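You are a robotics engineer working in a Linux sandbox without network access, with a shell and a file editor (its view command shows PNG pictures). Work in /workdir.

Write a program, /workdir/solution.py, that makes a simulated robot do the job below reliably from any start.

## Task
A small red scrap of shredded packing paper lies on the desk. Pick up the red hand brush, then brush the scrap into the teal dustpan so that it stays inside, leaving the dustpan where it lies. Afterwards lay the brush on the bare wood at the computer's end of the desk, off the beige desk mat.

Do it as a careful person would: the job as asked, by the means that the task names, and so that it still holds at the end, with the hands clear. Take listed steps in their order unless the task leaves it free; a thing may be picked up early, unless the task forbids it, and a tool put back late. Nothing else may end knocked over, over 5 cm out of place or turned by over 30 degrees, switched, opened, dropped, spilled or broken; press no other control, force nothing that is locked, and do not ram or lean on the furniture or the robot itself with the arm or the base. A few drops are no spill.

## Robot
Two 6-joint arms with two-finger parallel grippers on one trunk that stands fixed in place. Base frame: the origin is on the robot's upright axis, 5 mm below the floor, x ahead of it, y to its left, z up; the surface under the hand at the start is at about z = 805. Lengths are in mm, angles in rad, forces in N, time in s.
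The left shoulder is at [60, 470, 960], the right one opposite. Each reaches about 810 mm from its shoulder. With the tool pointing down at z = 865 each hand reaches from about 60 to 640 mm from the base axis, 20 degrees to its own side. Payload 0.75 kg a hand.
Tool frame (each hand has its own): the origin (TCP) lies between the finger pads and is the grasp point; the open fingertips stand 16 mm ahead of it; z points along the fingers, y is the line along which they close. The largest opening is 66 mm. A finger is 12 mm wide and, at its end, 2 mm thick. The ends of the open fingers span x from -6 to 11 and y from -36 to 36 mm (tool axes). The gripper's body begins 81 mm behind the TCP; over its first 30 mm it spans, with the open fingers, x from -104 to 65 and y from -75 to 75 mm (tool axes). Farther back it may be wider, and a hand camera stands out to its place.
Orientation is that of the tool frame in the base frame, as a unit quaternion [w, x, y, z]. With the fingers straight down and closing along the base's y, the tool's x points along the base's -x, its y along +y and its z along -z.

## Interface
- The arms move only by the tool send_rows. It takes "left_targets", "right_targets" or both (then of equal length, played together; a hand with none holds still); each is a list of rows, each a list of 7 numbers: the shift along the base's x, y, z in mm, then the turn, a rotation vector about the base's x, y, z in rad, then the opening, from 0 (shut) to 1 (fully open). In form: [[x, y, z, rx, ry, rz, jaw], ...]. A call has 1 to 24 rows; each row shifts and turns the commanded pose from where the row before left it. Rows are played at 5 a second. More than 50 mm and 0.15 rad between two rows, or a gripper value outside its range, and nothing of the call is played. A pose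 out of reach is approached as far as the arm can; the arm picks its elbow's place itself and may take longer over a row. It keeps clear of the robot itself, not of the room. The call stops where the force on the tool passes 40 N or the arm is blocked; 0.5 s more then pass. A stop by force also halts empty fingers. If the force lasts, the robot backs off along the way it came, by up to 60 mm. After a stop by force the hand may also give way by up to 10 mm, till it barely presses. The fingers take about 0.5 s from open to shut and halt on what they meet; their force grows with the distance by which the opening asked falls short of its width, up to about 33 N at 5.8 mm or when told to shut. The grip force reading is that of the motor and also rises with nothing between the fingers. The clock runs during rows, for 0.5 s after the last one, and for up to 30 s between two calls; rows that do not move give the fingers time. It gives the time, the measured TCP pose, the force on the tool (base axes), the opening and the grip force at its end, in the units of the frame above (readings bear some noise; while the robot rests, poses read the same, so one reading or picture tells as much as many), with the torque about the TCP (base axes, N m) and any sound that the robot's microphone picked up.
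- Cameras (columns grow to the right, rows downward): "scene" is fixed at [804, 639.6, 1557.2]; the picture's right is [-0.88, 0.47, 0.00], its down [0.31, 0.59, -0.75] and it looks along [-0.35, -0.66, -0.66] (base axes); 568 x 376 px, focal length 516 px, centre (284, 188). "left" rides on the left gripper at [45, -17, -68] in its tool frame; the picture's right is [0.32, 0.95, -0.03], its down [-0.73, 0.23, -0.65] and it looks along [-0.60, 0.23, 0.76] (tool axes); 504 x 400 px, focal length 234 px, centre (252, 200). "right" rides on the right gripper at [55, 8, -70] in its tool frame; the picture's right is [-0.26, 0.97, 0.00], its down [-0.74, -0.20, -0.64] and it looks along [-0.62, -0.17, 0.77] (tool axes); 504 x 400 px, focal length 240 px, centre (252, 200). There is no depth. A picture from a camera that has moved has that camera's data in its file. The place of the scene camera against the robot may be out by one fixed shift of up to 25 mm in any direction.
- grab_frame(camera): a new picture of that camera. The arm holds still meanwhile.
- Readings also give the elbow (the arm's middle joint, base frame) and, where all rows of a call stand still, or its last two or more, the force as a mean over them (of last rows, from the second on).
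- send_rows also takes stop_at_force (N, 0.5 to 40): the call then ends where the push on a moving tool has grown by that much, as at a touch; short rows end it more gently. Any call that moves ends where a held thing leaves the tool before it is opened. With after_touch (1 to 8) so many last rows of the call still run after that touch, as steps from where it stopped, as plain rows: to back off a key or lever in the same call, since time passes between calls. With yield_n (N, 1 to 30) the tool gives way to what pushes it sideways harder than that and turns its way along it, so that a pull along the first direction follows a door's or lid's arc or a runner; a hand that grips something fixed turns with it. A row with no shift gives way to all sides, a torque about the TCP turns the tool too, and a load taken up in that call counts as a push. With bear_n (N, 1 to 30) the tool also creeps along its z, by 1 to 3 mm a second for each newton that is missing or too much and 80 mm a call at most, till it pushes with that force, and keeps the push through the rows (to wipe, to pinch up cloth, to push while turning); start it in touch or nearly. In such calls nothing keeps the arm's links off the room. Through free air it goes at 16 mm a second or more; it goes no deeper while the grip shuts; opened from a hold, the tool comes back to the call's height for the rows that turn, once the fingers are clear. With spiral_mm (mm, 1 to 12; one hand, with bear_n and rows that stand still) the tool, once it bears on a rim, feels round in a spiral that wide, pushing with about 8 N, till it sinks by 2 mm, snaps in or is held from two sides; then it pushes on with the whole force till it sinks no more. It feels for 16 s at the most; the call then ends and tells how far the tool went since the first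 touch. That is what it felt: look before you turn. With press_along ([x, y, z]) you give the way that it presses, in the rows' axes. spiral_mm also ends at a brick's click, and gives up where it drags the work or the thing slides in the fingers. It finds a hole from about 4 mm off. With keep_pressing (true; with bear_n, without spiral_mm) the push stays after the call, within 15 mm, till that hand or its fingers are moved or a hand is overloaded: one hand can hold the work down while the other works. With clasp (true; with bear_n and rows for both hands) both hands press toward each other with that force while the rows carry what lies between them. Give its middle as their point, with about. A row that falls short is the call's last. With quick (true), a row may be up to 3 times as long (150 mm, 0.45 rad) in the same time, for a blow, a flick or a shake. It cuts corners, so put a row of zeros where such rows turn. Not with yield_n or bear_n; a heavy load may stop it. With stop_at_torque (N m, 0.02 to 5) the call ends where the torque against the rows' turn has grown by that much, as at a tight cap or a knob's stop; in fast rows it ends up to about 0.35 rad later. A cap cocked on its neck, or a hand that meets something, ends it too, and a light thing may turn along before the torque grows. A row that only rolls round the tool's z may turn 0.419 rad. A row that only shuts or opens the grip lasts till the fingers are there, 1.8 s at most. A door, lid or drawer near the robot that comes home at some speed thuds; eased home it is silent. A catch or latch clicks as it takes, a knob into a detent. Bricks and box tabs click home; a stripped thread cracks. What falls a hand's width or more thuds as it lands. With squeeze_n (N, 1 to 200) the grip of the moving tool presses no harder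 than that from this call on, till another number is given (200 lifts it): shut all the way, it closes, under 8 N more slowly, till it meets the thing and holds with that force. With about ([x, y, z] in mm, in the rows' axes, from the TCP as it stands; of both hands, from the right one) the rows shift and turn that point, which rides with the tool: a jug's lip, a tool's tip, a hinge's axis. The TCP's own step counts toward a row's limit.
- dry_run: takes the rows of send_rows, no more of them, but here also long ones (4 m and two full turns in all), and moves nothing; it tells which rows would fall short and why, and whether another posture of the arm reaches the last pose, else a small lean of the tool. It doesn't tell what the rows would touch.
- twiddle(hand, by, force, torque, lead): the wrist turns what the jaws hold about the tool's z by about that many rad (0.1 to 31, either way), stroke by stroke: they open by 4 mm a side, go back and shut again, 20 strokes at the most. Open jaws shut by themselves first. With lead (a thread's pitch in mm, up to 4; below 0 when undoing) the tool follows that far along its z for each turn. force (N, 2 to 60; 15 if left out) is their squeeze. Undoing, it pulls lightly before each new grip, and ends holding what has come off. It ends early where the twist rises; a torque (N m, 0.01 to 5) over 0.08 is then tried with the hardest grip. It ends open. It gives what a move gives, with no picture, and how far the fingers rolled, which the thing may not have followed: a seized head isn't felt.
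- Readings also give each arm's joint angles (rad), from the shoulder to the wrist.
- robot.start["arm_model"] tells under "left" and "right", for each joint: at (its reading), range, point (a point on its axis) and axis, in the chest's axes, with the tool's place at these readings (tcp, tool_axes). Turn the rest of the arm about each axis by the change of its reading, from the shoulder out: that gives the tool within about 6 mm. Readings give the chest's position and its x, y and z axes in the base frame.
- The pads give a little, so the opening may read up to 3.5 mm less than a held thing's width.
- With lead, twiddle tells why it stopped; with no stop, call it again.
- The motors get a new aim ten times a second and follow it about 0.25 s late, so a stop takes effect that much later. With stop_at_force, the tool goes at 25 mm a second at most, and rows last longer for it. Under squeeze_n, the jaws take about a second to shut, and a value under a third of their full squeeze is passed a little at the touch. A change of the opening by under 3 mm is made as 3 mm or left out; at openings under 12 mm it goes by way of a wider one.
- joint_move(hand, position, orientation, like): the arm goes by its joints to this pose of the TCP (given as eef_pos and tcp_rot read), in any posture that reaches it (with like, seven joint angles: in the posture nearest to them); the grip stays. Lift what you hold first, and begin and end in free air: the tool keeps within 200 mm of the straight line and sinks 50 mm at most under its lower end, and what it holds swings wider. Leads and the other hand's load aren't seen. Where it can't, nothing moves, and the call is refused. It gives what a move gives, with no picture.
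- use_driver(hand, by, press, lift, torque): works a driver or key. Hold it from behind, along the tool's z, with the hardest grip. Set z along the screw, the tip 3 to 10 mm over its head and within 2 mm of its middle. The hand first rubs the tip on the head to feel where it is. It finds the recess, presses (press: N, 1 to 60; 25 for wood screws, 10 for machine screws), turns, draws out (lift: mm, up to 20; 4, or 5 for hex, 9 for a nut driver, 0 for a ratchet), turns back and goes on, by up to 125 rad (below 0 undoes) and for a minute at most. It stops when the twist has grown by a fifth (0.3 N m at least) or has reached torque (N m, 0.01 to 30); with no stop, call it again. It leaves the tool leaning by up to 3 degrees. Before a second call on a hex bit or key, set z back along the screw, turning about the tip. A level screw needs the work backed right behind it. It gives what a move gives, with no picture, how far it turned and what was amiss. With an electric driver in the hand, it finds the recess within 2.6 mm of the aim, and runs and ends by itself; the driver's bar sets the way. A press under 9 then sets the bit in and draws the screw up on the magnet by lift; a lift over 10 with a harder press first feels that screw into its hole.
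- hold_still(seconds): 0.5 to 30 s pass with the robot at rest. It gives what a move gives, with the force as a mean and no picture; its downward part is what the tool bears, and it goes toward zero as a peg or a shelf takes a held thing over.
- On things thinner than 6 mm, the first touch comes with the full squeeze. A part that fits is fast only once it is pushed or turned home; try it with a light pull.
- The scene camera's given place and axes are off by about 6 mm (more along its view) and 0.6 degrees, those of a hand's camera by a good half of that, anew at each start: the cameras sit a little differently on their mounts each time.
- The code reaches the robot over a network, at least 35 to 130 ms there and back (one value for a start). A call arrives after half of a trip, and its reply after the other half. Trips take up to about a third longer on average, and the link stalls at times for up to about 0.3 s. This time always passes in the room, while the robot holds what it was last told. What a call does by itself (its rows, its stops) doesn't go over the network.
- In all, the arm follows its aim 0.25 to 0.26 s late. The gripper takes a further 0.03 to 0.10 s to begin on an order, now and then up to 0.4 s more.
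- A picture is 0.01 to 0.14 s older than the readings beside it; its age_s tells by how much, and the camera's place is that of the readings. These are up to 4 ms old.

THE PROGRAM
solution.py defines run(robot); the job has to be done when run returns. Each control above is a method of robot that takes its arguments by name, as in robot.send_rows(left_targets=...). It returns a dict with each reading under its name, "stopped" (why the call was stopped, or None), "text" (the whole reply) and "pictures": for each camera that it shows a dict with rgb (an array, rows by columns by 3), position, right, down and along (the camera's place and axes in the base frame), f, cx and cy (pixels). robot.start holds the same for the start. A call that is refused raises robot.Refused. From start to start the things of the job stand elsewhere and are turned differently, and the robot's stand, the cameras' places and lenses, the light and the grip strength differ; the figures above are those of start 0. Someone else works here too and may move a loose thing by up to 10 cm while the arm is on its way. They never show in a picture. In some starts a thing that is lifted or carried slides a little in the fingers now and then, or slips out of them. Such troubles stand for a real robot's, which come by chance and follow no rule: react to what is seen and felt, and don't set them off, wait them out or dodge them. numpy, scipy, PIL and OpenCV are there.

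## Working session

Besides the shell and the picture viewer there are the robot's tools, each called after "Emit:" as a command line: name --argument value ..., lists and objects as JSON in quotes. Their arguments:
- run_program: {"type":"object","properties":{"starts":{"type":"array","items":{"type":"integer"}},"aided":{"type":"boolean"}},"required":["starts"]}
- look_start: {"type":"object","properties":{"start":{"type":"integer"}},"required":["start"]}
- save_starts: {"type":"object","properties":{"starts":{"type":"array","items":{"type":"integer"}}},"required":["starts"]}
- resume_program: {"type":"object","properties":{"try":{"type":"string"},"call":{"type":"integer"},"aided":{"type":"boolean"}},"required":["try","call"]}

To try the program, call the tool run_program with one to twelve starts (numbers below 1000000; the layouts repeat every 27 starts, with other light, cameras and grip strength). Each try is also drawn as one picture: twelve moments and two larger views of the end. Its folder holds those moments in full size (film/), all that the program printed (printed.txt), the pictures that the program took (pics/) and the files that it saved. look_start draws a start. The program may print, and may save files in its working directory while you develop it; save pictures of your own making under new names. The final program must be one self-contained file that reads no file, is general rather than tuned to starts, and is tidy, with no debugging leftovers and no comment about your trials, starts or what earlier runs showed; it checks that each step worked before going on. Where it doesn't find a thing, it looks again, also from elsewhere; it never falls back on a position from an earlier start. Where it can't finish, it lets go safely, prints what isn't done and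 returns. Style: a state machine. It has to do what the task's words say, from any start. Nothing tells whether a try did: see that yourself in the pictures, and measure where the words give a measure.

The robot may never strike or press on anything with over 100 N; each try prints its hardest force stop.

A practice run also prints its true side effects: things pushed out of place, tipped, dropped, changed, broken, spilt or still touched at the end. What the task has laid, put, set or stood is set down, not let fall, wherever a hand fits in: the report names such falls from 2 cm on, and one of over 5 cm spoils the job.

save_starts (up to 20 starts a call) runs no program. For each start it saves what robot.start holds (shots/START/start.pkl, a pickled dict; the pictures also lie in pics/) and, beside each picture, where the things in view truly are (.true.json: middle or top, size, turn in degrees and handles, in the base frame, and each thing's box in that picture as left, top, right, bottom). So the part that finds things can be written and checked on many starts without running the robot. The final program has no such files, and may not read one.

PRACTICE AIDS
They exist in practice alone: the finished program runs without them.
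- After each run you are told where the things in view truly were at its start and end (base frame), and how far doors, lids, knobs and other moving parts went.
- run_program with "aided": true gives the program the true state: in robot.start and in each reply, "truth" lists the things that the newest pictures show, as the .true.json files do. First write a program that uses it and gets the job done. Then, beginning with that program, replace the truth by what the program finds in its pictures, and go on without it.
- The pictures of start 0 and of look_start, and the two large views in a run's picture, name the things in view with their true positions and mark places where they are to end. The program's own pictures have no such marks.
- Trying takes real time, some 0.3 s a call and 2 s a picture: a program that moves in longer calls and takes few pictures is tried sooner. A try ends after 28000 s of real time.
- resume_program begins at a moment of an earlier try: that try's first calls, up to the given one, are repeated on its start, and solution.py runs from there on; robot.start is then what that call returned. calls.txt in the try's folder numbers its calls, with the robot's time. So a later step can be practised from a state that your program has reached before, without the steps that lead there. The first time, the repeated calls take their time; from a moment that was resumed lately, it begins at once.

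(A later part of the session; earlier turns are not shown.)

```bash
cd /workdir && cat src/50_job.py; cat dev/spy.py
```

```text
# ---------------------------------------------------------------- the job

@dataclass
class Grip:
    place: tuple    # of the TCP in the brush's frame
    tilt: float     # of the tool
    widths: tuple   # between which the opening lies when the grip holds


class Job:
    """The state machine. Each state is a method that returns the next one."""

    HEAD = Grip((-105, 0, 55), 10, (30, 40))
    HANDLE = Grip((-253, 0, 64), 25, (16, 26))
    ROUND = [(130, 0), (-70, 0), (-40, -170), (-40, 170), (150, -190), (150, 190), (330, -130), (330, 130)]

    def __init__(self, robot):
        self.robot = robot
        self.arms = {hand: Arm(robot, hand) for hand in ("left", "right")}
        self.left = self.arms["left"]
        self.world = World(self.arms)
        self.planner = Planner(self.world)
        self.views = [View(hand, robot.start["pictures"][hand], self.arms) for hand in self.arms]
        self.mounts = {view.hand: view.mount for view in self.views}
        self.scrap = self.stroke = self.planned_for = None
        self.recent = []    # the views since the brush last moved
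        self.lifted = self.swept = self.laid = False
        self.shoved = 0     # how far the box has been pushed
        self.strokes_left, self.troubles_left = 25, 8
        for view in self.views:
            self.world.learn(view)

    # -- moving

    def tool(self, hand):
        return self.world.tool(hand, self.arms[hand].aim)

    def joint_path(self, hand, poses, speed=35):
        """The joint angles, row by row, that lead a tool through poses, or None where they are out of reach."""
        arm, offset = self.arms[hand], self.world[hand]
        pose, joints, path = self.tool(hand), arm.aim + offset, []
        for goal in map(arm.within_reach, poses):
            for part in between(np.zeros(6), difference(goal, pose), [speed] * 3 + [max(speed / 400, 0.12)] * 3)[1:]:
                joints, miss = arm.inverse(advance(pose, part), joints)
                if miss > 3:
                    return None
                path.append(joints - offset)
            pose = goal
        return path

    def move(self, hand, poses, speed=35):
        path = self.joint_path(hand, poses, speed)
        if not path:
            raise Trouble(f"a pose is out of the {hand} arm's reach")
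        self.arms[hand].follow(path, quick=speed > 48)

    def settle(self, pose, speed=20):
        """Bring the left tool closely to a pose."""
        for _ in range(4):
            self.move("left", [pose], speed)
            if length(difference(pose, self.world.tool("left", self.left.joints))[:3]) < 3:
                break

    def lift_to(self, height):
        """Raise the left tool to at least a height over the desk."""
        tool = self.tool("left")
        self.move("left", [raised(tool, max(self.world.desk + height - tool[2, 3], 0))], 20)

    def holds(self, grip):
        return grip.widths[0] < self.left.width < grip.widths[1]

    def grasp(self, grip):
        """Close the left hand on the standing brush, looking again on the way down."""
        def pose():
            return self.world.pose("brush") @ frame(attitude(0, -grip.tilt) @ DOWN, grip.place)

        for _ in range(4):
            expected = pose()
            self.move("left", [raised(expected, 70)])
            if "brush" not in self.look("left"):
                raise Trouble("the brush is not where it was")
            if length(difference(pose(), expected)[:3]) < 12:
                break
        self.laid = False
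        self.settle(pose())
        self.left.set_jaw(0)
        if not self.holds(grip):
            raise Trouble("the fingers missed the brush")

    def release(self):
        if self.world.held:
            self.world.reset("brush", [*self.stance()[:3], 0])
            self.world.held = False
        self.left.set_jaw(1)
        self.world.loosen("brush", [8, 8, 3, 1])
        self.lift_to(135)

    def stance(self):
        pose = self.world.held_brush(self.left.aim) if self.world.held else self.world.pose("brush")
        heading, lean, pitch = Rotation.from_matrix(pose[:3, :3]).as_euler("ZXY", degrees=True)
        return np.r_[pose[:2, 3], heading, pitch, lean]

    def drag(self, stances, speed=35):
        step = np.array([60, 60, 12, 12, 12]) * max(speed / 48, 1)
        legs = [between(start, end, step)[1:] for start, end in zip([self.stance(), *stances], stances)]
        self.recent = []
        self.move("left", [self.planner.hand(stance) for stance in np.vstack(legs)], speed)
        if not self.holds(self.HANDLE):
            raise Trouble("the brush has slipped")

    def travel(self, goal):
        """Drag the brush to a stance while the right hand keeps out of its way."""
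        path = self.planner.transfer(self.stance(), goal, self.scrap)
        self.watch(self.scrap.place, path)
        self.drag(path)

    def swing_on_heel(self):
        """Press the handle down, which lifts the tip, and swing the tip off whatever lies under it."""
        now = self.stance()
        heel = now[:2] - 150 * direction(now[2])
        swung = min((np.r_[heel + 150 * direction(now[2] + turn), now[2] + turn, 0, 0] for turn in (22, -22)),
                    key=lambda stance: self.planner.risk(stance[:2], stance[2:]))
        self.drag([np.r_[now[:3], -2.5, 0], np.r_[swung[:3], -2.5, 0], np.r_[swung[:3], 5, 0]], 15)

    def stand_brush(self, stance):
        """Ease the brush down onto all its bristles and let go."""
        self.drag([np.r_[stance[:3], -1.5, 0]] * 2, 6)
        self.settle(self.planner.hand(np.r_[stance[:3], 0, 0]), 6)
        self.release()

    # -- looking

    def look(self, hand):
        """Take a picture and learn from it. Gives the things that it shows."""
        view = View(hand, self.robot.grab_frame(camera=hand)["pictures"][hand], self.arms)
        self.world.learn(view)
        self.recent.append(view)
        self.views.append(view)
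        del self.views[6:-10]
        return view.things

    def look_at(self, hand, place, heading, height=235):
        """Look at a place of the desk, as steeply as the arm's reach allows."""
        rotations = attitude(heading, np.arange(10, -40, -2)) @ DOWN
        poses = aimed(rotations, self.mounts[hand], np.r_[place[:2], self.world.desk], height)
        reach = self.arms[hand].rooms(poses[:, :3, 3], poses[:, :3, 2])[0]
        self.move(hand, [poses[np.minimum(reach, 25).argmax()]])
        return self.look(hand)

    def locate(self, hand, thing):
        """Look over that hand's side of the desk until a thing has been found."""
        side = 1 if hand == "left" else -1
        for ahead, aside, heading in ((460, 130, 0), (420, 220, 10), (520, 170, 20), (400, 120, 30)):
            if thing not in self.world.known:
                self.look_at(hand, [ahead, side * aside], -side * heading, 270)
        if thing not in self.world.known:
            raise Trouble(f"the {thing} is not in sight")

    def watch(self, place, stances=(), shunned=()):
        """Bring the right camera to where it sees a place and is out of the way of the brush's next stances."""
        tools = [self.tool("left"), *map(self.planner.hand, stances)]
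        stance = stances[-1] if len(stances) else self.stance()
        for pose in self.planner.viewpoints(place, self.mounts["right"], stance, tools, shunned):
            if np.allclose(pose, self.tool("right")):
                return
            if self.joint_path("right", [pose]):
                self.move("right", [pose])
                return
        raise Trouble("the right arm reaches no viewpoint")

    def glance(self, place):
        """Look at a place from where no picture has been taken since the brush last moved."""
        self.watch(place, shunned=[self.world.camera(view)[:3, 3] for view in self.recent])
        self.look("right")

    def confirm(self, thing, middle):
        """Make sure that a picture has shown a thing since the brush last moved."""
        for tries_left in reversed(range(5)):
            if any(thing in view.things for view in self.recent):
                return
            if tries_left:
                self.glance(apply(self.world.pose(thing), [middle, 0, 0])[:2])
        raise Trouble(f"the {thing} is not where it should be")

    def signs(self, speck):
        """How many things speak for a speck being the scrap: its looks, its place and a second line of sight."""
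        expected = self.scrap and length(between(*self.suspects()[:2], 10) - speck.place).min() < 45
        twice = any(length(other.place - speck.place) < 12 and length(other.lens - speck.lens) > 40
                    for view in self.recent for other in view.specks)
        return sum(map(bool, (speck.plain, expected, twice)))

    def sighting(self):
        """The best sure sight of the scrap since the brush last moved, or None."""
        def merit(speck):
            return (2 * self.signs(speck) + 4 * speck.plain + 3 * speck.contrast - abs(length(speck.half) - 12) / 2
                    - length(speck.lens[:2] - speck.place) / 150)

        return max((speck for view in self.recent for speck in view.specks if self.signs(speck) > 1), key=merit, default=None)

    def spot_scrap(self, places):
        """Look at places until the scrap has surely been seen, and again at doubtful specks. Gives it, or None."""
        for place in places:
            if self.sighting():
                break
            self.glance(place)
            doubtful = [speck for speck in self.recent[-1].specks if self.signs(speck)]
            if doubtful and not self.sighting():
                self.glance(max(doubtful, key=lambda speck: speck.contrast).place)
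        return self.sighting()

    def search_scrap(self):
        """Look at all that looked like the scrap, and then all round the dustpan."""
        hints = [speck.place for view in self.recent for speck in view.specks if speck.plain][:2]
        scrap = self.spot_scrap(hints + [place for place in self.world.from_pan(self.ROUND) if self.world.wood_room(place) > -30])
        if not scrap:
            raise Trouble("the scrap is not in sight")
        return scrap

    def suspects(self):
        """Where the last stroke may have left the scrap."""
        origin = self.stroke.scrap if self.stroke else self.scrap.place
        return np.array([self.scrap.place, origin, (origin + self.scrap.place) / 2, self.scrap.place])

    def note(self, scrap):
        depth, across = self.world.in_pan(scrap.place)
        self.scrap, self.swept = scrap, (68 if self.swept else 76) < depth < 205 and abs(across) < 98

    # -- states

    def survey(self):
        """Find the brush, the dustpan, the borders of the bare wood and the scrap."""
        world = self.world
        self.locate("left", "brush")
        self.look_at("left", apply(world.pose("brush"), [-140, 0, 0]), -20)
        self.locate("right", "pan")
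        middle = world.from_pan([105, 0])
        self.look_at("right", middle + [-130, 60], 45)
        self.look_at("right", middle + [90, 60], 20)
        self.look_at("left", apply(world.pose("brush"), [-60, 0, 0]), -85)
        others = [([-180, 30], 60), ([-100, 0], 20), ([130, 40], 35)]
        while not world.map_desk(self.views):
            if not others:
                raise Trouble("the borders of the bare wood are not in sight")
            offset, heading = others.pop()
            self.look_at("right", middle + offset, heading, 270)
        self.recent = list(self.views)
        for view in self.recent:
            view.specks = world.specks(view)
        self.note(self.search_scrap())
        return self.pick_up

    def pick_up(self):
        """Lift the brush by its head and stand it clear of the dustpan, ready for the working grip."""
        self.grasp(self.HEAD)
        brush, tool = self.world.pose("brush"), self.tool("left")
        shift = -brush[:3, 0] * np.clip(self.world.mat.room(brush[:2, 3]) - 55, 0, 40)
        goal = advance(tool, np.r_[shift, 0, 0, 0])
        self.move("left", [raised(tool, 30), raised(goal, 30)], 15)
        self.lifted = self.holds(self.HEAD)
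        if not self.lifted:
            raise Trouble("the brush has slipped")
        self.settle(goal, 8)
        self.world["brush"][:2] += shift[:2]
        self.release()
        return self.take_handle

    def take_handle(self):
        """Take the brush by the end of its handle and tip it onto its front bristles."""
        self.grasp(self.HANDLE)
        tcp = (np.linalg.inv(self.world.pose("brush")) @ self.world.tool("left", self.left.joints))[:3, 3]
        self.world.reset("grip", [tcp[0], 0, tcp[2], 0, 0])
        self.world.held = True
        self.drag([np.r_[self.stance()[:3], 10, 0]], 15)
        return self.find_scrap

    def find_scrap(self):
        """See where the scrap lies now."""
        if not self.spot_scrap(self.suspects()):
            self.look("left")
        self.confirm("pan", 120)
        self.confirm("brush", -60)
        return self.decide if self.sighting() else self.peek

    def peek(self):
        """Raise the handle and look under the brush."""
        steep = np.r_[self.stance()[:3], 28, 0]
        if self.planner.risk(steep[:2], steep[2:]) > 3:
            return self.uncover
        self.watch(self.scrap.place, [steep])
        self.drag([steep], 20)
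        scrap = self.spot_scrap([steep[:2] - 25 * direction(steep[2])] * 2 + [self.world.from_pan([170, 0])])
        return self.decide if scrap else self.uncover

    def uncover(self):
        """Take the brush aside. Look along the last stroke, under the brush, and all round the dustpan."""
        aside = self.planner.aside(self.stance(), self.suspects(), self.tool("right")[:3, 3])
        self.travel(np.r_[aside[:3], 8, 0])
        self.swing_on_heel()
        self.spot_scrap([*self.suspects(), aside[:2], aside[:2]])
        self.search_scrap()
        self.confirm("pan", 120)
        return self.decide

    def decide(self):
        """Judge the last stroke and the grip."""
        self.note(self.sighting())
        if self.stroke and length(self.scrap.place - self.stroke.target) > 25:
            self.planner.failures.append((self.scrap.place, self.stroke))
        self.stroke = None
        self.world.map_desk(self.views)
        self.strokes_left = max(self.strokes_left - 1, 0)
        if self.swept or not self.strokes_left:
            return self.lay_down
        if (np.abs(self.world["grip"][:3] - self.HANDLE.place) > [16, 8, 12]).any():
            return self.regrip
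        if self.shoved < 22 and self.world.box_room(self.world.from_pan(Planner.ENTRY)) < 60:
            return self.make_room
        return self.approach

    def make_room(self):
        """Ease the box back a little where it stands too close to the lip for the brush to get in between."""
        world, entry = self.world, self.world.from_pan(Planner.ENTRY)
        self.travel(self.planner.shove(0)[0])
        self.confirm("brush", -60)
        distance = min(70 - world.box_room(entry), 32 - self.shoved)
        start, end = self.planner.shove(distance)
        self.shoved += distance
        for view in self.views:
            view.horizon = view.horizon or world.back
        world.back = Edge(world.back.inward, world.back.offset - distance)
        self.drag([start, end, end], 6)
        self.drag([(start + end) / 2], 15)
        self.glance(world.from_pan([-30, 0]))
        return self.find_scrap

    def approach(self):
        """Plan the next stroke and bring the brush to its start."""
        self.stroke = stroke = self.planner.route(self.scrap)[1][0]
        if stroke.risk > 40:
            print("The scrap lies where the brush cannot safely get at it.")
            self.strokes_left = 0
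            return self.lay_down
        self.planned_for = self.world.lip()
        path = self.planner.transfer(self.stance(), stroke.start, self.scrap)
        path += self.planner.straightening(stroke.start)
        self.watch(self.scrap.place, path)
        self.drag(path)
        return self.sweep

    def sweep(self):
        """Look once more, make the stroke if all still lies as planned, and break it off if the dustpan gives way."""
        scrap = self.spot_scrap([self.scrap.place])
        scrap = scrap if scrap and scrap.plain else self.scrap
        self.confirm("brush", -60)
        shift = np.r_[scrap.place - self.scrap.place, 0, 0, 0]
        if length(shift) > 10 or length(self.world.lip() - self.planned_for).max() > 8:
            self.scrap, self.stroke = scrap, None
            return self.find_scrap
        legs, lip = self.planner.legs(self.stroke, shift), self.world.lip()
        self.watch(self.stroke.target, np.vstack([*legs, self.planner.withdrawal(self.stroke)]))
        self.scrap = Scrap(self.stroke.target, scrap.half)
        self.drag(legs[0])
        for leg in legs[1:]:
            self.drag(leg, 30)
            self.world.loosen("pan", np.array([4, 4, 1]) * (len(legs) > 2))
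            self.look("right")
            if length(self.world.lip() - lip).max() > 7:
                self.stroke.end, self.scrap = leg[-1], Scrap(self.stroke.target + (leg[-1] - self.stroke.end)[:2], scrap.half)
                break
        return self.withdraw

    def withdraw(self):
        """Take the brush back off the scrap, unless that is seen to have stayed behind."""
        scrap = self.spot_scrap([self.stroke.scrap] if self.world.floor(self.stroke.target) else [])
        if scrap and length(scrap.place - self.stroke.target) > 35:
            self.scrap = scrap
        else:
            self.drag(self.planner.withdrawal(self.stroke), 20)
        return self.find_scrap

    def regrip(self):
        """Stand the brush, which has slid in the fingers, on open wood."""
        aside = self.planner.aside(self.stance(), self.scrap.place[None], self.tool("right")[:3, 3])
        self.travel(np.r_[aside[:3], 3, 0])
        self.stand_brush(aside)
        return self.take_handle

    def lay_down(self):
        """Stand the brush on the bare wood, once a picture has shown the place to be still clear."""
        rest, lip = self.planner.resting_place(), self.world.lip()
        self.travel(np.r_[rest[:3], 3, 0])
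        self.confirm("brush", -60)
        self.confirm("pan", 120)
        if length(self.world.lip() - lip).max() > 12:
            raise Trouble("the dustpan has moved")
        self.stand_brush(rest)
        return self.inspect

    def inspect(self):
        """With the hands clear, see that the brush is on the wood and the scrap in the dustpan."""
        seen = self.look("left")
        self.lift_to(205)
        if "brush" not in seen | self.look("left"):
            raise Trouble("the brush does not stand where it was laid")
        self.laid = self.world.wood_room(apply(self.world.pose("brush"), SPINE)).min() > 12
        self.note(self.spot_scrap([self.scrap.place] * 3) or self.search_scrap())
        if not (self.laid and (self.swept or not self.strokes_left)):
            raise Trouble("the job does not hold yet")
        return None

    def recover(self):
        """After trouble, go on from what the fingers feel and the cameras show."""
        if self.world.held and self.holds(self.HANDLE):
            self.world.loosen("grip", [6, 1, 4, 1, 2])
            self.lift_to(120)
            return self.find_scrap
        self.let_go()
        if not self.scrap:
            return self.survey
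        if "brush" not in self.look("left"):
            self.world.known.discard("brush")
            self.watch(self.world.pose("brush")[:2, 3])
            self.look("right")
            self.move("right", [self.arms["right"].home])
            self.locate("left", "brush")
        self.watch(self.scrap.place, [self.stance()])
        return self.take_handle if self.lifted else self.pick_up

    def let_go(self):
        """Lower whatever is still in the fingers to the desk, open them and lift the hand clear."""
        if self.left.jaw < 1:
            if self.left.width > 8 and self.world.held:
                self.move("left", [self.planner.hand(np.r_[self.stance()[:3], 0, 0])], 10)
            elif self.left.width > 8:
                self.move("left", [raised(self.tool("left"), self.world.desk + 60 - self.tool("left")[2, 3])], 10)
            self.release()
        self.lift_to(190)

    def after_trouble(self):
        """The state that follows a failed one: recover while there is patience, then wind up."""
        self.troubles_left -= 1
        if self.troubles_left > 0:
            return self.recover
        if self.troubles_left == 0 and self.world.held and self.holds(self.HANDLE):
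            return self.lay_down
        return self.let_go if self.troubles_left > -3 else None


def run(robot):
    job = Job(robot)
    state = job.survey
    while state:
        try:
            state = state()
        except (Trouble, robot.Refused) as trouble:
            print(f"Trouble in {state.__name__}: {trouble}")
            state = job.after_trouble()
    if not job.swept:
        print("Not done: the scrap is not in the dustpan.")
    if not job.laid:
        print("Not done: the brush has not been seen to lie on the bare wood.")
"wraps the program for development: logs replies, prints comparisons with the truth"
import pickle,time,traceback,os,signal
import numpy as np
def wrap(G):
    real=G['run'];Job=G['Job'];World=G['World'];Planner=G['Planner']
    L=[];T={};out=[];J={}
    i=lambda v:' '.join('%d'%round(float(k)) for k in np.ravel(v))
    def say(*a): out.append(' '.join(map(str,a)))
    def note(o):
        tr=o.get('truth') or []
        if isinstance(tr,dict): tr=tr['things']
        for t in tr: T[t['name']+('_top' if 'top' in t else '')]=t
        if 't' in o: J['t']=o['t']
    class R:
        def __init__(s,r): s.r=r;s.start=r.start;s.Refused=r.Refused;L.append(dict(r.start));note(r.start)
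        def __getattr__(s,n):
            f=getattr(s.r,n)
            def g(**k):
                signal.alarm(0)
                if time.time()-J['t0']>2400 or len(L)>420: raise SystemError('watchdog: too long')
                o=f(**k);signal.alarm(240);d={a:b for a,b in o.items() if a!='pictures'};d['call']=(n,k)
                if n=='grab_frame': d['cam']=k['camera'];d['pic']=dict(o['pictures'][k['camera']])
                L.append(d);note(o)
                if o.get('stopped'): say('   STOP',len(L)-1,o['stopped'][:150])
                return o
            return g
    def tpan():
        P=T['dustpan'];return np.r_[P['centre'][:2]+171.5*G['direction'](P['yaw']),P['yaw']+180]
    def rel(p):
        x,y,h=tpan();return (np.array(p[:2])-[x,y])@G['direction']([h,h+90]).T
    def status(job):
        w=job.world;s=''
        if 'dustpan' in T and 'paper shred' in T:
            J.setdefault('p0',np.r_[T['dustpan']['centre'][:2],T['dustpan']['yaw']]);S=T['paper shred']
            s+=' TRUE S[%s a%d t%d] dpan[%s]'%(i(rel(S['centre'])),(S['yaw']-tpan()[2])%180,S['tilt'],i(G['wrap'](np.r_[T['dustpan']['centre'][:2],T['dustpan']['yaw']]-J['p0'])))
            if 'hand brush' in T and 'brush' in w.known and 'pan' in w.known:
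                B=T['hand brush'];P=w.pose('brush');c=G['apply'](P,[-138,0,39])
                s+=' berr[%s z%d y%.1f]'%(i(w.in_pan(c)-rel(B['centre'])),round(c[2]-w.desk-B['centre'][2]+T['standing desk right end_top']['top'][2]),G['wrap'](G['bearing'](P[:,0])-w['pan'][2]-B['yaw']+tpan()[2]))
            if 'keycap box' in T and w.mat and w.box_room(w.from_pan([0,-100]))<90: b=T['keycap box'];s+=' gap %d/%d'%(w.box_room(w.from_pan([0,-100])),(tpan()[:2]-100*G['direction'](tpan()[2]+90)-b['centre'][:2])@G['direction'](b['yaw']-90)-b['size'][1]/2)
        return s
    def state(n):
        f=getattr(Job,n)
        def g(job):
            J['job']=job;say('%s @%d t%d'%(n.upper(),len(L)-1,J.get('t',0)))
            try: r=f(job)
            except G['Trouble'] as e: say('   TROUBLE',e,status(job));raise
            w=job.world
            if n in('find_scrap','peek','uncover','survey','inspect','recover'): say('   ->',('S[%s]'%i(w.in_pan(job.sighting().place)) if w.mat and job.sighting() else 'S?'),status(job),('grip['+i(w['grip'])+'] w%.1f'%job.left.width if w.held else ''))
            return r
        g.__name__=n;setattr(Job,n,g)
    names=list(Job.__dict__);
    for n in names[names.index('survey'):]:
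        if callable(Job.__dict__[n]) and n not in('after_trouble','decide'): state(n)
    m=World.measure;srch=World.search;ln=World.learn
    def learn(w,v,*a):
        pre={t:m(w,t,v)[0] for t in sorted(w.known)};J['s']=[];r=ln(w,v,*a)
        say('    pic',len(L)-1,v.hand[0],''.join(sorted(x[0] for x in v.things)),*['%s(%d %.2f %.1f)'%(t[0],f.hits,f.agreement,f.surprise) for t,f in pre.items()],*J['s'],*(['sc[%s L%d c%.2f d%d]'%(i(w.in_pan(c.place)),2*G['length'](c.half),c.contrast,G['length'](w.camera(v)[:3,3]-np.r_[c.place,w.desk])) for c in v.specks] if w.mat else []))
        return r
    def search(w,t,v):
        r=srch(w,t,v)
        if r[0]: J['s'].append('found-%s(%d %.2f %.1f)'%(t[0],r[0].hits,r[0].agreement,r[0].surprise))
        return r
    World.learn=learn;World.search=search
    dr=Job.drag
    def drag(job,stances,speed=35):
        dr(job,stances,speed);w=job.world;P=w.held_brush(job.left.joints);g=stances[-1];h,l,p=G['Rotation'].from_matrix(P[:3,:3]).as_euler('ZXY',degrees=True)
        say('    drag',len(L)-1,'to',i([*w.in_pan(g),*g[2:]]),'err',i([*G['direction']([g[2],g[2]+90])@(P[:2,3]-g[:2]),h-g[2],p-g[3],l-g[4]]))
    Job.drag=drag
    rt=Planner.route
    def route(p,s):
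        t=time.time();c,ch=rt(p,s);ST=G['STYLES']
        say('    plan %.1f %.1fs'%(c,time.time()-t),*['| phi%d/%d h%d p%d-%d r%.0f ->[%s]'%(k.slant,round(k.slant+k.start[2]-k.end[2]),k.start[2],k.start[3],k.end[3],k.risk,i(p.world.in_pan(k.target))) for k in ch[:1]],'+%d'%(len(ch)-1))
        return c,ch
    Planner.route=route
    def run(robot):
        def bark(*a): raise SystemError('watchdog: stuck')
        J['t0']=time.time();signal.signal(signal.SIGALRM,bark);signal.alarm(240)
        try: real(R(robot))
        except BaseException: say(traceback.format_exc()[-700:])
        finally:
            signal.alarm(0);pickle.dump(L,open('log.pkl','wb'));open('spy.txt','w').write('\n'.join(out)+'\n')
            print('strokes',sum(l.startswith('SWEEP') for l in out),'troubles',sum('TROUBLE' in l for l in out),'t',J.get('t'),'wall',int(time.time()-J['t0']),'cpu',int(time.process_time()));print(out[-1][:110])
    return run
```

```bash
cd /workdir && cat dev/log.sh; for r in 374 370; do echo == $r; grep -v "pic " runs/054_start$r/spy.txt | tail -42 | cut -c1-150; done
```

```text
grep -E '^   (->|TROUBLE|STOP| plan)|^UNCOVER|^PEEK|^LAY|^REGRIP|^TAKE' /workdir/runs/$1/spy.txt | sed 's/berr.*//; s/ dpan\[0 0 0\]//; s/^ *//; s/ TRUE S/T/; s/ [0-9.]*s |//' | head -${2:-40} | tr '\n' ' ' | sed 's/plan/\n plan/g' | cut -c1-210; echo
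== 374
   -> S[-43 -99]  TRUE S[-42 -99 a93 t0] dpan[-1 0 0] berr[-8 5 z3 y-0.6] gap 80/77 grip[-258 -1 60 -1 3] w21.8
APPROACH @136 t348
    plan 18.2 5.5s | phi-112/-88 h-66 p2-14 r10 ->[38 -66] +1
    drag 138 to -77 -95 -67 2 22 err -1 -6 -2 1 0
SWEEP @138 t362
    drag 141 to -77 -95 -67 2 22 err -1 -2 -1 1 0
    drag 142 to 2 -62 -84 10 22 err 2 -3 0 -2 0
    drag 144 to 17 -58 -87 11 22 err 3 -1 0 -2 0
    drag 146 to 35 -49 -91 14 22 err 1 -1 0 0 0
WITHDRAW @147 t369
    drag 150 to 30 -104 -91 28 22 err 5 -2 0 -1 0
FIND_SCRAP @150 t373
   -> S[3 -45]  TRUE S[1 -45 a134 t174] dpan[-1 0 0] berr[0 -2 z0 y-0.3] gap 75/77 grip[-256 -1 61 0 1] w21.6
APPROACH @154 t380
    plan 16.2 6.8s | phi-88/-88 h-79 p14-14 r14 ->[84 8] +0
    drag 156 to -26 -48 -80 14 22 err -1 -2 0 -1 0
SWEEP @156 t396
    drag 159 to -26 -48 -80 14 22 err -3 4 0 1 0
    drag 160 to 2 -30 -80 14 22 err -2 4 0 2 0
    drag 162 to 11 -25 -80 14 22 err -5 3 0 3 0
    drag 164 to 24 -16 -80 14 22 err -6 10 0 3 1
    drag 166 to 41 -5 -80 14 22 err -2 -3 -1 2 0
    drag 168 to 75 17 -80 14 22 err 1 -1 0 1 0
WITHDRAW @169 t405
    drag 172 to 82 -39 -80 28 22 err -3 -3 -1 2 0
FIND_SCRAP @172 t410
   -> S?  TRUE S[89 6 a65 t180] dpan[-2 -1 1] berr[0 -2 z2 y0.2] gap 86/79 grip[-253 0 66 0 1] w21.8
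PEEK @181 t422
    drag 183 to 83 -39 -80 28 0 err 2 -1 0 -2 -1
   -> S[89 5]  TRUE S[89 6 a65 t180] dpan[-2 -1 1] berr[1 -2 z-1 y0.8] gap 86/79 grip[-255 0 65 0 1] w21.8
LAY_DOWN @185 t429
    drag 188 to 103 -225 -3 3 0 err -2 -7 -1 0 -1
   TROUBLE the dustpan has moved  TRUE S[89 6 a66 t180] dpan[59 8 -1] berr[1 -3 z2 y0.7] gap 12/17
RECOVER @192 t455
   -> S[94 7]  TRUE S[89 6 a66 t180] dpan[59 8 -1] berr[2 -2 z2 y-0.1] gap 12/17 grip[-254 0 66 0 1] w21.8
FIND_SCRAP @193 t457
   -> S[94 7]  TRUE S[89 6 a66 t180] dpan[59 8 -1] berr[2 -2 z2 y-0.1] gap 12/17 grip[-254 0 66 0 1] w21.8
LAY_DOWN @193 t457
    drag 195 to 178 -208 0 3 0 err 1 -3 0 1 -1
    drag 198 to 176 -209 0 -2 0 err -1 -2 0 1 -1
INSPECT @204 t476
   -> S[89 6]  TRUE S[89 6 a66 t180] dpan[59 8 -1] berr[-1 -1 z0 y-0.4] gap 19/17 
== 370
   -> S[-25 20]  TRUE S[-40 -68 a26 t0] dpan[5 1 -1] berr[69 185 z-2 y33.9] grip[-253 -1 54 0 3] w18.2
APPROACH @143 t339
    plan 4.8 4.4s | phi-112/-88 h-68 p2-2 r3 ->[115 24] +0
    drag 145 to -64 38 -69 -1 0 err 3 -21 -3 0 -1
SWEEP @145 t352
    drag 150 to -64 38 -69 2 22 err 4 -15 -1 -1 -1
    drag 151 to -3 40 -78 2 22 err 1 -2 0 0 -1
    drag 153 to 9 42 -79 2 22 err 1 -1 0 -1 -1
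    drag 155 to 21 42 -81 2 22 err 1 -3 0 -1 0
    drag 157 to 39 42 -84 2 22 err 0 0 0 0 0
    drag 159 to 104 44 -93 2 22 err -2 2 0 0 0
WITHDRAW @160 t368
    drag 163 to 73 -8 -93 16 22 err -1 -3 -1 1 0
FIND_SCRAP @163 t374
   -> S[133 38]  TRUE S[-40 -68 a26 t0] dpan[5 1 -1] berr[73 112 z7 y-20.0] grip[-259 -1 53 0 5] w18.0
LAY_DOWN @165 t377
    drag 168 to -6 -205 -3 3 0 err -3 -11 -2 1 -2
    drag 173 to -7 -204 -3 -2 0 err -4 -13 -2 3 -2
INSPECT @179 t411
   TROUBLE the brush does not stand where it was laid  TRUE S[-40 -68 a26 t0] dpan[5 1 -1] berr[101 37 z-28 y64.1]
RECOVER @182 t413
LET_GO @182 t413
   TROUBLE the brush is not in sight  TRUE S[133 38 a14 t0] dpan[-14 -2 -1]
RECOVER @195 t430
LET_GO @195 t430
   TROUBLE the brush is not in sight  TRUE S[133 38 a14 t0] dpan[-14 -2 -1]
RECOVER @208 t445
LET_GO @208 t445
   TROUBLE the brush is not in sight  TRUE S[133 38 a14 t0] dpan[-14 -2 -1]
RECOVER @221 t460
LET_GO @221 t460
   TROUBLE the brush is not in sight  TRUE S[133 38 a14 t0] dpan[-14 -2 -1]
RECOVER @234 t475
LET_GO @234 t475
   TROUBLE the brush is not in sight  TRUE S[133 38 a14 t0] dpan[-14 -2 -1]
RECOVER @247 t490
LET_GO @247 t490
   TROUBLE the brush is not in sight  TRUE S[133 38 a14 t0] dpan[-14 -2 -1]
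RECOVER @260 t505
LET_GO @260 t505
   TROUBLE the brush is not in sight  TRUE S[133 38 a14 t0] dpan[-14 -2 -1]
LET_GO @273 t520
```

```bash
cd /workdir && grep -E "\->|TAKE|REGRIP" runs/054_start370/spy.txt | sed 's/TRUE.*berr/berr/' | cut -c1-150 | head -40; cat dev/e28.py; ls runs/054_start370 runs/054_start370/film; grep "pic " runs/054_start370/spy.txt | sed -n '/pic 16[0-9]/,/pic 186/p'
```

```text
   -> S[343 -45]  berr[4 0 z1 y0.4] 
TAKE_HANDLE @19 t24
   -> S[348 -47]  berr[4 0 z1 y0.1] grip[-254 -1 60 0 0] w20.2
    plan 15.7 34.0s | phi88/88 h-68 p10-10 r2 ->[255 -84] +4
   -> S[262 -78]  berr[0 1 z2 y0.6] grip[-253 -1 58 0 0] w20.2
    plan 13.4 19.1s | phi88/88 h-5 p10-10 r1 ->[255 -160] +5
   -> S[262 -160]  berr[2 2 z2 y0.6] grip[-253 -1 57 0 0] w20.1
    plan 11.5 20.6s | phi88/88 h-78 p6-6 r0 ->[180 -178] +4
   -> S[174 -177]  berr[0 2 z3 y1.0] grip[-251 -1 57 0 0] w20.1
    plan 9.9 16.3s | phi0/0 h-7 p12-12 r1 ->[-22 -160] +3
   -> S[-19 -153]  berr[-147 132 z14 y67.7] grip[-254 -1 58 0 -2] w19.9
    plan 7.6 9.4s | phi-8/-8 h-66 p12-12 r1 ->[-48 -66] +2
   -> S[-40 -69]  berr[2 -1 z-1 y1.0] grip[-253 -1 58 -1 -2] w19.7
    plan 5.9 6.4s | phi-88/-88 h-27 p10-10 r1 ->[-15 -8] +1
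   -> S[-13 -4]  berr[65 129 z24 y39.7] grip[-250 -1 57 -1 1] w19.7
    plan 3.5 0.6s | phi-100/-100 h-70 p4-4 r2 ->[115 24] +0
   -> S[-14 -3]  berr[127 172 z-15 y-0.6] grip[-253 0 57 -1 1] w19.9
    plan 4.3 2.0s | phi-88/-88 h-79 p4-4 r2 ->[84 24] +0
   -> S[-3 6]  berr[13 113 z4 y-6.0] grip[-252 0 56 -1 2] w19.4
    plan 4.8 10.1s | phi0/0 h-33 p12-12 r1 ->[-32 24] +1
   -> S[-25 20]  berr[69 185 z-2 y33.9] grip[-253 -1 54 0 3] w18.2
    plan 4.8 4.4s | phi-112/-88 h-68 p2-2 r3 ->[115 24] +0
   -> S[133 38]  berr[73 112 z7 y-20.0] grip[-259 -1 53 0 5] w18.0
"true scrap, pan and brush tip after each left call: e28.py run first last"
from rl import *
L=pickle.load(open(f'../runs/{sys.argv[1]}/log.pkl','rb'));T={};i=lambda v:' '.join('%d'%round(float(k)) for k in np.ravel(v));p0=None
for n,d in enumerate(L):
    t=things(d);T.update(t)
    if 'dustpan' not in T: continue
    P=T['dustpan'];p=np.r_[P['centre'][:2],P['yaw']];p0=p if p0 is None else p0
    if int(sys.argv[2])<=n<=int(sys.argv[3]) and 'left_targets' in d['call'][1]:
        o=p[:2]+171.5*direction(p[2]);R=direction([p[2]+180,p[2]+270]).T;s=T['paper shred'];B=T['hand brush'];w,x,y,z=d['left_tcp_rot'];lean=np.degrees(np.arcsin(Rotation.from_quat([x,y,z,w]).as_matrix()[2,1]))
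        pit=np.degrees(np.arccos(min(1,np.cos(np.radians(B['tilt']))/np.cos(np.radians(lean)))));tip=B['centre']+attitude(B['yaw'],pit,lean)@[138,0,-39]
        print(n,'rows',len(d['call'][1]['left_targets']),'S',i([*(s['centre'][:2]-o)@R,(s['yaw']-p[2])%180,s['tilt']]),'' if 'paper shred' in t else 'old','pan',i([*(p[:2]-p0[:2])@R,wrap(p[2]-p0[2])]),'tip',i((tip[:2]-o)@R),'h/p/l',i([B['yaw'],pit,lean]))
runs/054_start370:
calls.txt
film
film.png
log.pkl
pics
printed.txt
solution.py
spy.txt

runs/054_start370/film:
00_0s.png
01_19s.png
02_59s.png
03_76s.png
04_113s.png
05_173s.png
06_231s.png
07_276s.png
08_335s.png
09_394s.png
10_465s.png
11_522s.png
    pic 160 r bp b(94 0.87 1.9) p(121 0.34 0.8)
    pic 162 r bp b(132 0.80 2.5) p(126 0.51 1.2)
    pic 165 r bp b(62 0.77 2.7) p(117 0.54 3.1) sc[133 38 L25 c0.92 d268]
    pic 170 r p b(116 0.88 10.2) p(304 0.89 1.5) found-p(304 0.89 0.9) sc[133 37 L25 c0.78 d302]
    pic 172 r bp b(81 0.77 3.8) p(129 0.99 2.5)
    pic 180 l p b(49 0.35 1.4) p(105 0.77 2.8)
    pic 182 l p b(72 0.41 1.5) p(95 0.77 1.2) sc[133 37 L24 c0.69 d394]
    pic 184 l p b(77 0.42 1.5) p(89 0.74 1.4) sc[134 37 L25 c0.70 d394]
    pic 186 r  p(0 0.00 0.4)
```

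```bash
cd /workdir && for r in 376 354; do echo == $r; grep -v -E "pic |drag" runs/054_start$r/spy.txt | grep -E "\->|plan|TROUBLE|STOP|MAKE|LAY|INSP|Error" | sed 's/berr\[[^]]*\]//' | cut -c1-150; done
```

```text
== 376
   -> S[400 -4]  TRUE S[398 -4 a179 t0] dpan[0 0 0]  
   -> S[399 -4]  TRUE S[398 -4 a179 t0] dpan[0 0 0]  grip[-256 -1 61 -1 0] w20.7
MAKE_ROOM @29 t34
   -> S[401 -2]  TRUE S[398 -3 a0 t0] dpan[0 -3 -1]  gap 56/43 grip[-257 -1 58 0 6] w20.1
    plan 23.7 11.6s | phi88/88 h-38 p6-6 r1 ->[255 -178] +3
   -> S[276 -171]  TRUE S[398 -3 a0 t0] dpan[0 -3 -1]  gap 45/43 grip[-257 -1 59 0 5] w19.7
    plan 79.0 6.7s | phi0/0 h-51 p12-12 r0 ->[255 -146] +3
   -> S[263 -171]  TRUE S[398 -3 a0 t0] dpan[0 -3 -1]  gap 43/43 grip[-256 -1 59 0 5] w19.4
    plan 31.5 1.8s | phi0/0 h-2 p12-12 r3 ->[-15 -160] +2
   -> S[-25 -159]  TRUE S[398 -3 a0 t0] dpan[0 -3 -1]  gap 46/43 grip[-258 -1 59 0 5] w18.7
    plan 67.0 1.7s | phi-66/-66 h-28 p2-2 r54 ->[-15 8] +1
LAY_DOWN @62 t136
INSPECT @70 t153
   -> S[-25 -159]  TRUE S[398 -3 a0 t0] dpan[0 -3 -1]  gap 48/43 
== 354
   -> S[409 -65]  TRUE S[410 -62 a177 t0] dpan[0 0 0]  gap 42/39 
   -> S[410 -65]  TRUE S[410 -62 a177 t0] dpan[0 0 0]  gap 42/39 grip[-253 0 61 0 0] w21.7
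MAKE_ROOM @29 t35
   -> S[410 -65]  TRUE S[410 -62 a177 t0] dpan[0 0 0]  gap 71/54 grip[-256 0 60 -1 1] w21.7
    plan 26.1 13.0s | phi100/100 h-67 p4-4 r0 ->[255 -178] +4
   -> S[268 -155]  TRUE S[261 -155 a117 t0] dpan[0 0 0]  gap 50/54 grip[-254 0 61 0 1] w21.7
    plan 32.9 4.7s | phi8/8 h-13 p12-12 r2 ->[-15 -146] +3
   -> S[261 -155]  TRUE S[261 -155 a117 t0] dpan[0 0 0]  gap 60/54 grip[-254 1 61 0 0] w21.7
    plan 50.5 5.4s | phi8/8 h-13 p12-12 r2 ->[-32 -146] +2
   -> S[-30 -148]  TRUE S[-28 -151 a80 t0] dpan[0 0 0]  gap 60/54 grip[-254 1 62 0 2] w21.5
    plan 45.7 4.2s | phi-77/-77 h-24 p14-14 r37 ->[-15 -24] +1
   -> S[-23 -130]  TRUE S[-22 -133 a79 t0] dpan[0 0 0]  gap 50/54 grip[-256 1 62 -1 2] w22.2
    plan 20.1 1.8s | phi-88/-88 h-20 p2-2 r6 ->[-15 -100] +2
   STOP 76 stopped in row 16 (left hand): the force on the tool passed its limit at 40 N (the readings are from after the stop); the commanded pose is
   TROUBLE stopped in row 16 (left hand): the force on the tool passed its limit at 40 N (the readings are from after the stop); the commanded pose is
   -> S?  TRUE S[-20 -130 a78 t0] dpan[0 0 0]  gap 58/54 grip[-256 1 62 -1 2] w21.7
   -> S[-21 -126]  TRUE S[-20 -130 a78 t0] dpan[0 0 0]  gap 59/54 grip[-251 1 60 -1 2] w21.7
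    plan 21.1 3.7s | phi-77/-77 h-22 p17-17 r8 ->[-15 -66] +2
   -> S?  TRUE S[-20 -130 a78 t0] dpan[0 0 0]  gap 60/54 grip[-245 0 65 0 2] w21.7
   -> S?  TRUE S[-20 -130 a78 t0] dpan[0 0 0]  gap 62/54 grip[-245 0 63 0 2] w21.7
   -> S[112 -222]  TRUE S[114 -221 a23 t0] dpan[0 0 0]  gap 63/54 grip[-241 0 63 0 2] w21.7
    plan 36.5 6.5s | phi0/0 h-33 p12-12 r1 ->[-22 -146] +3
   -> S[-24 -148]  TRUE S[-21 -148 a61 t0] dpan[0 0 0]  gap 57/54 grip[-240 1 63 0 1] w21.7
    plan 27.5 0.9s | phi-88/-88 h-16 p2-14 r10 ->[-15 -100] +2
   -> S?  TRUE S[-16 -110 a57 t0] dpan[0 0 1]  gap 58/54 grip[-240 0 64 0 1] w21.7
   -> S?  TRUE S[-16 -110 a57 t0] dpan[0 0 1]  gap 59/54 grip[-243 0 63 -1 1] w21.7
   -> S[118 -222]  TRUE S[116 -219 a10 t0] dpan[0 0 1]  gap 59/54 grip[-239 1 62 -1 2] w21.9
    plan 38.4 4.6s | phi0/0 h-21 p12-12 r1 ->[-22 -178] +3
   -> S[-25 -189]  TRUE S[-25 -186 a98 t0] dpan[0 0 1]  gap 58/54 grip[-238 0 63 -1 0] w21.7
    plan 37.6 2.2s | phi-77/-77 h-21 p14-14 r24 ->[-15 -66] +2
   -> S[-22 -181]  TRUE S[-21 -179 a98 t0] dpan[0 0 1]  gap 57/41 grip[-237 0 63 -1 0] w21.7
   -> S[-22 -184]  TRUE S[-21 -179 a98 t0] dpan[0 0 1]  gap 53/41 grip[-252 0 62 0 0] w21.7
    plan 38.1 2.3s | phi-77/-77 h-20 p14-14 r24 ->[-15 -66] +2
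   -> S?  TRUE S[-24 -174 a95 t0] dpan[0 0 1]  gap 59/41 grip[-253 0 58 -1 2] w21.7
   -> S?  TRUE S[-24 -174 a95 t0] dpan[0 0 1]  gap 60/41 grip[-254 0 59 -1 4] w21.7
   -> S[-23 -176]  TRUE S[-24 -174 a95 t0] dpan[0 0 1]  gap 61/41 grip[-254 0 59 -1 3] w21.7
    plan 28.3 2.7s | phi-77/-77 h-21 p17-17 r15 ->[-15 -66] +2
   -> S?  TRUE S[-24 -174 a95 t0] dpan[0 0 1]  gap 60/41 grip[-251 0 62 -1 3] w21.7
   -> S?  TRUE S[-24 -174 a95 t0] dpan[0 0 1]  gap 61/41 grip[-254 0 60 -1 3] w21.7
   -> S[-25 -177]  TRUE S[-24 -174 a95 t0] dpan[0 0 1]  gap 61/41 grip[-253 0 60 -1 2] w21.7
    plan 30.3 1.4s | phi-88/-88 h-12 p14-14 r15 ->[-15 -100] +2
   -> S[-24 -177]  TRUE S[-24 -174 a95 t0] dpan[0 0 1]  gap 61/41 grip[-252 0 60 -1 2] w21.7
    plan 32.3 2.5s | phi-77/-77 h-21 p17-17 r19 ->[-15 -66] +2
    if time.time()-J['t0']>2400 or len(L)>420: raise SystemError('watchdog: too long')
SystemError: watchdog: too long
```

```bash
cd /workdir/dev && cat data.py rl.py tw.py e10.py build.py pc.py; sed -n '/pic 18[3-9]/p' ../runs/054_start374/spy.txt
```

```text
"replay logs through the filter and keep, for each picture, the world and the true scrap"
import sys,glob,copy,pickle,os
from sweep import *
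def one(f):
    L=pickle.load(open(f,'rb'));name=f.split('/')[-2]
    class F: start=L[0]
    job=Job(F);w=job.world;A=job.left;closed=False;out=[];epoch=0;known={}
    for a in job.arms.values(): a.robot=None
    for n,d in enumerate(L[1:],1):
        _,k=d['call'];T={t['name']+('_top' if 'top' in t else ''):t for t in d.get('truth') or []}
        if 'left_targets' in k and w.held: epoch+=1
        if 'dustpan' in T: P=T['dustpan']
        if 'paper shred' in T and 'P' in dir(): known[epoch]=(np.array(T['paper shred']['centre'][:2])-P['centre'][:2]-171.5*direction(P['yaw']))@direction([P['yaw']+180,P['yaw']+270]).T
        if 'pic' in d:
            if len(out)>=70: break
            v=View(d['cam'],d['pic'],job.arms);job.views.append(v);w.learn(v);out.append([name,n,copy.deepcopy(w),d['cam'],d['pic'],epoch]);continue
        for h,a in job.arms.items():
            a.read(d)
            for row in k.get(h+'_targets',[]): a.jaw=row[6]
        if A.jaw==0 and not w.mat: w.map_desk(job.views)
        if not w.held and 15<A.width<26:
            t=(np.linalg.inv(w.pose('brush'))@w.tool('left',A.joints))[:3,3];w.reset('grip',[t[0],0,t[2],0,0]);w.held=True
        if closed and A.jaw==1:
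            if w.held: Q=w.pose('brush');w.held=False;w.reset('brush',[*Q[:2,3],bearing(Q[:,0]),0])
            w.loosen('brush',[30,30,5,1])
        closed=A.jaw==0
    for o in out:
        o[5]=known.get(o[5])
        for e in('front','mat','back','end','shelf','flank'): setattr(o[2],e,getattr(w,e))
    pickle.dump(out,open(f'/workdir/dev/data/{name}.pkl','wb'))
if __name__=='__main__':
    from multiprocessing import Pool
    Pool(2).map(one,sorted(sum((glob.glob(f'/workdir/runs/{a}*/log.pkl') for a in sys.argv[1:]),[])),1)
"replay logs"
import sys,pickle;sys.path.insert(0,'/workdir/dev')
import sweep
from sweep import *
from mont import mont
np.set_printoptions(precision=1,suppress=True,linewidth=200)
class Rb: pass
def things(d):
    tr=d.get('truth') or []
    if isinstance(tr,dict): tr=tr['things']
    return {t['name']+('_top' if 'top' in t else ''):t for t in tr}
def load(run):
    L=pickle.load(open(f'/workdir/runs/{run}/log.pkl','rb'));st=int(run.split('start')[1])
    r=Rb();r.start=L[0];arms={h:Arm(r,h) for h in('left','right')};V=[];T={}
    for d in L:
        T.update(things(d))
        if 'left_eef_pos' in d: last=d
        pics={d['cam']:d['pic']} if 'pic' in d else d.get('pictures') or {}
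        for c,p in pics.items():
            if c=='scene': continue
            for a in arms.values(): a.read(last)
            v=View(c,p,arms);v.T=dict(T);v.raw=p['rgb'];v.width=last['left_grip_width'];V.append(v)
    return arms,V
def true_pan(T):
    P=T['dustpan'];z=T['standing desk right end_top']['top'][2];return frame(attitude(P['yaw']+180),[*(P['centre'][:2]+171.5*direction(P['yaw'])),z])
def true_brush(T):
    B=T['hand brush'];return frame(attitude(B['yaw']),[*(B['centre'][:2]+138*direction(B['yaw'])),B['centre'][2]-39])
def draw(v,poses):
    im=cv2.resize(v.raw,None,fx=2,fy=2)
    for c,col in(('teal',(0,255,0)),('red',(255,255,0))):
        for p in v.outlines[c][0]: cv2.circle(im,tuple((p*2+.5).round().astype(int)),1,col,-1)
    for n,P in poses.items():
        for c,k in SHAPES[n]: cv2.polylines(im,[cv2.convexHull((v.project(apply(P,k))*2+.5).round().astype(np.int32))],True,(255,0,255),1)
    return im
def errs(w,T,held=False):
    o=[]
    for n,f in(('pan',true_pan),('brush',true_brush)):
        if n in w.known and not(held and n=='brush'):
            d=difference(w.pose(n),f(T));o.append(np.r_[d[:3],np.degrees(d[5])].round(1))
    return o
def edge_errs(w,T):
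    D=T['standing desk right end_top'];R=attitude(D['yaw']+90)[:2,:2];P=lambda x,y:np.array(D['top'][:2])+R@[x,y]
    sh=w.pose('pan')@np.linalg.inv(true_pan(T));P2=lambda x,y:apply(sh,[*P(x,y),D['top'][2]])
    return np.array([w.front.room(P2(-262,-100)),w.front.room(P2(-262,200)),w.mat.room(P2(-190,220)),w.mat.room(P2(200,220)),w.back.room(P2(250,-50)),w.back.room(P2(250,100))]).round()
"worlds from truth, and plan drawings"
from rl import *
from truth import truth,start
def world(s):
    T=truth(s);r=Rb();r.start=start(s);arms={h:Arm(r,h) for h in('left','right')};w=World(arms)
    D=T['standing desk right end_top'];a=D['yaw']+90;o=np.array(D['top'][:2]);ex,ey=direction([a,a+90])
    w.reset('desk',D['top'][2]);P=true_pan(T);w.reset('pan',[*P[:2,3],bearing(P[:,0])]);B=true_brush(T);w.reset('brush',[*B[:2,3],bearing(B[:,0]),2])
    w.front=Edge(ex,o@ex-262);w.mat=Edge(-ey,-o@ey-220);w.back=Edge(-ex,-o@ex-250);w.flank=Edge(-ey,-o@ey+88);w.shelf=Edge(-ex,-o@ex-215);w.end=Edge(ey,o@ey-215)
    if 'keycap box' in T:
        b=T['keycap box'];c=np.array(b['centre'][:2]);e=direction([b['yaw'],b['yaw']-90]);w.back=Edge(e[1],c@e[1]+b['size'][1]/2);w.flank=Edge(e[0],c@e[0]+b['size'][0]/2)
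    w.reset('grip',[-253,0,64,0,0]);S=T['paper shred']
    return w,Scrap(np.array(S['centre'][:2]),12*direction(S['yaw']))
F=lambda p:(int(400-p[1]),int(850-p[0]))
def sketch(w):
    im=np.full((750,800,3),255,np.uint8)
    for e in(w.front,w.mat,w.back,w.end):
        c=e.inward*e.offset;t=e.inward[::-1]*[1,-1]*2000;cv2.line(im,F(c-t),F(c+t),(0,0,0),1)
    for l in([[0,122],[205,122],[205,-122],[0,-122]],[[205,12],[342,12],[342,-12],[205,-12]]): cv2.polylines(im,[np.array([F(p) for p in w.from_pan(l)])],False,(0,150,150),3)
    cv2.polylines(im,[np.array([F(p) for p in w.from_pan([[0,122],[0,-122]])])],False,(0,150,150),1)
    return im
def stance(im,c,col): cv2.line(im,F(c[:2]),F(c[:2]-150*direction(c[2])),col,2);cv2.line(im,F(c[:2]),F(c[:2]-253*direction(c[2])),col,1)
from tw import *
import time
ims=[];ss=list(map(int,sys.argv[1:])) or list(range(27))
for s in ss:
    w,S=world(s);p=Planner(w);g=w.box_room(w.from_pan(p.ENTRY));g<60 and print('  gap',g.round(),[np.r_[w.in_pan(k),k[2:],p.risk(k[:2],k[2:])].round() for k in p.shove(min(70-g,32))]);w.back.offset-=(g<60)*(min(70-g,32)-3);t=time.time();c,ch=p.route(S);im=sketch(w)
    print(s,'%.1f %.1fs'%(c,time.time()-t),w.in_pan(S.place).round(),*['| phi%d/%d h%d p%d-%d r%.1f >%d,%d a%d'%(k.slant,round(k.slant+k.start[2]-k.end[2]),k.start[2],k.start[3],k.end[3],k.risk,*w.in_pan(k.target).round(),(k.lie-w['pan'][2])%180) for k in ch])
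    for k in ch: stance(im,k.start,(0,180,0));stance(im,k.end,(0,0,255));cv2.arrowedLine(im,F(k.scrap),F(k.target),(255,0,0),2)
    ims.append(im)
mont(ims,'/workdir/dev/m.png',min(7,len(ss)),.35 if len(ss)>8 else .6,ss)
import glob,sys,shutil
src=''.join(open(f).read() for f in sorted(glob.glob('/workdir/src/*.py')))
open('/workdir/dev/sweep.py','w').write(src)
if 'final' in sys.argv: open('/workdir/solution.py','w').write(src)
elif 'dev' in sys.argv: open('/workdir/solution.py','w').write(src+open('/workdir/dev/hook.py').read())
"montage by spy call number: pc.py scale cols run:n,n,n run:n ..."
import numpy as np,cv2,sys,pickle
ims=[]
for a in sys.argv[3:]:
    r,ns=a.split(':');L=pickle.load(open(f'/workdir/runs/{r}/log.pkl','rb'))
    for n in ns.split(','):
        im=cv2.resize(np.asarray(L[int(n)]['pic']['rgb'],np.uint8)[...,::-1],(504,400));cv2.putText(im,r.split('start')[1]+':'+n,(2,18),0,.7,(0,255,255),2);ims.append(im)
c=int(sys.argv[2]);ims+=[ims[0]*0]*(-len(ims)%c);k=float(sys.argv[1])
cv2.imwrite('/workdir/dev/m.png',cv2.resize(np.vstack([np.hstack(ims[i:i+c]) for i in range(0,len(ims),c)]),None,fx=k,fy=k,interpolation=cv2.INTER_AREA))
    pic 185 r bp b(98 0.94 4.8) p(263 0.84 1.2) sc[89 5 L22 c0.47 d355]
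```

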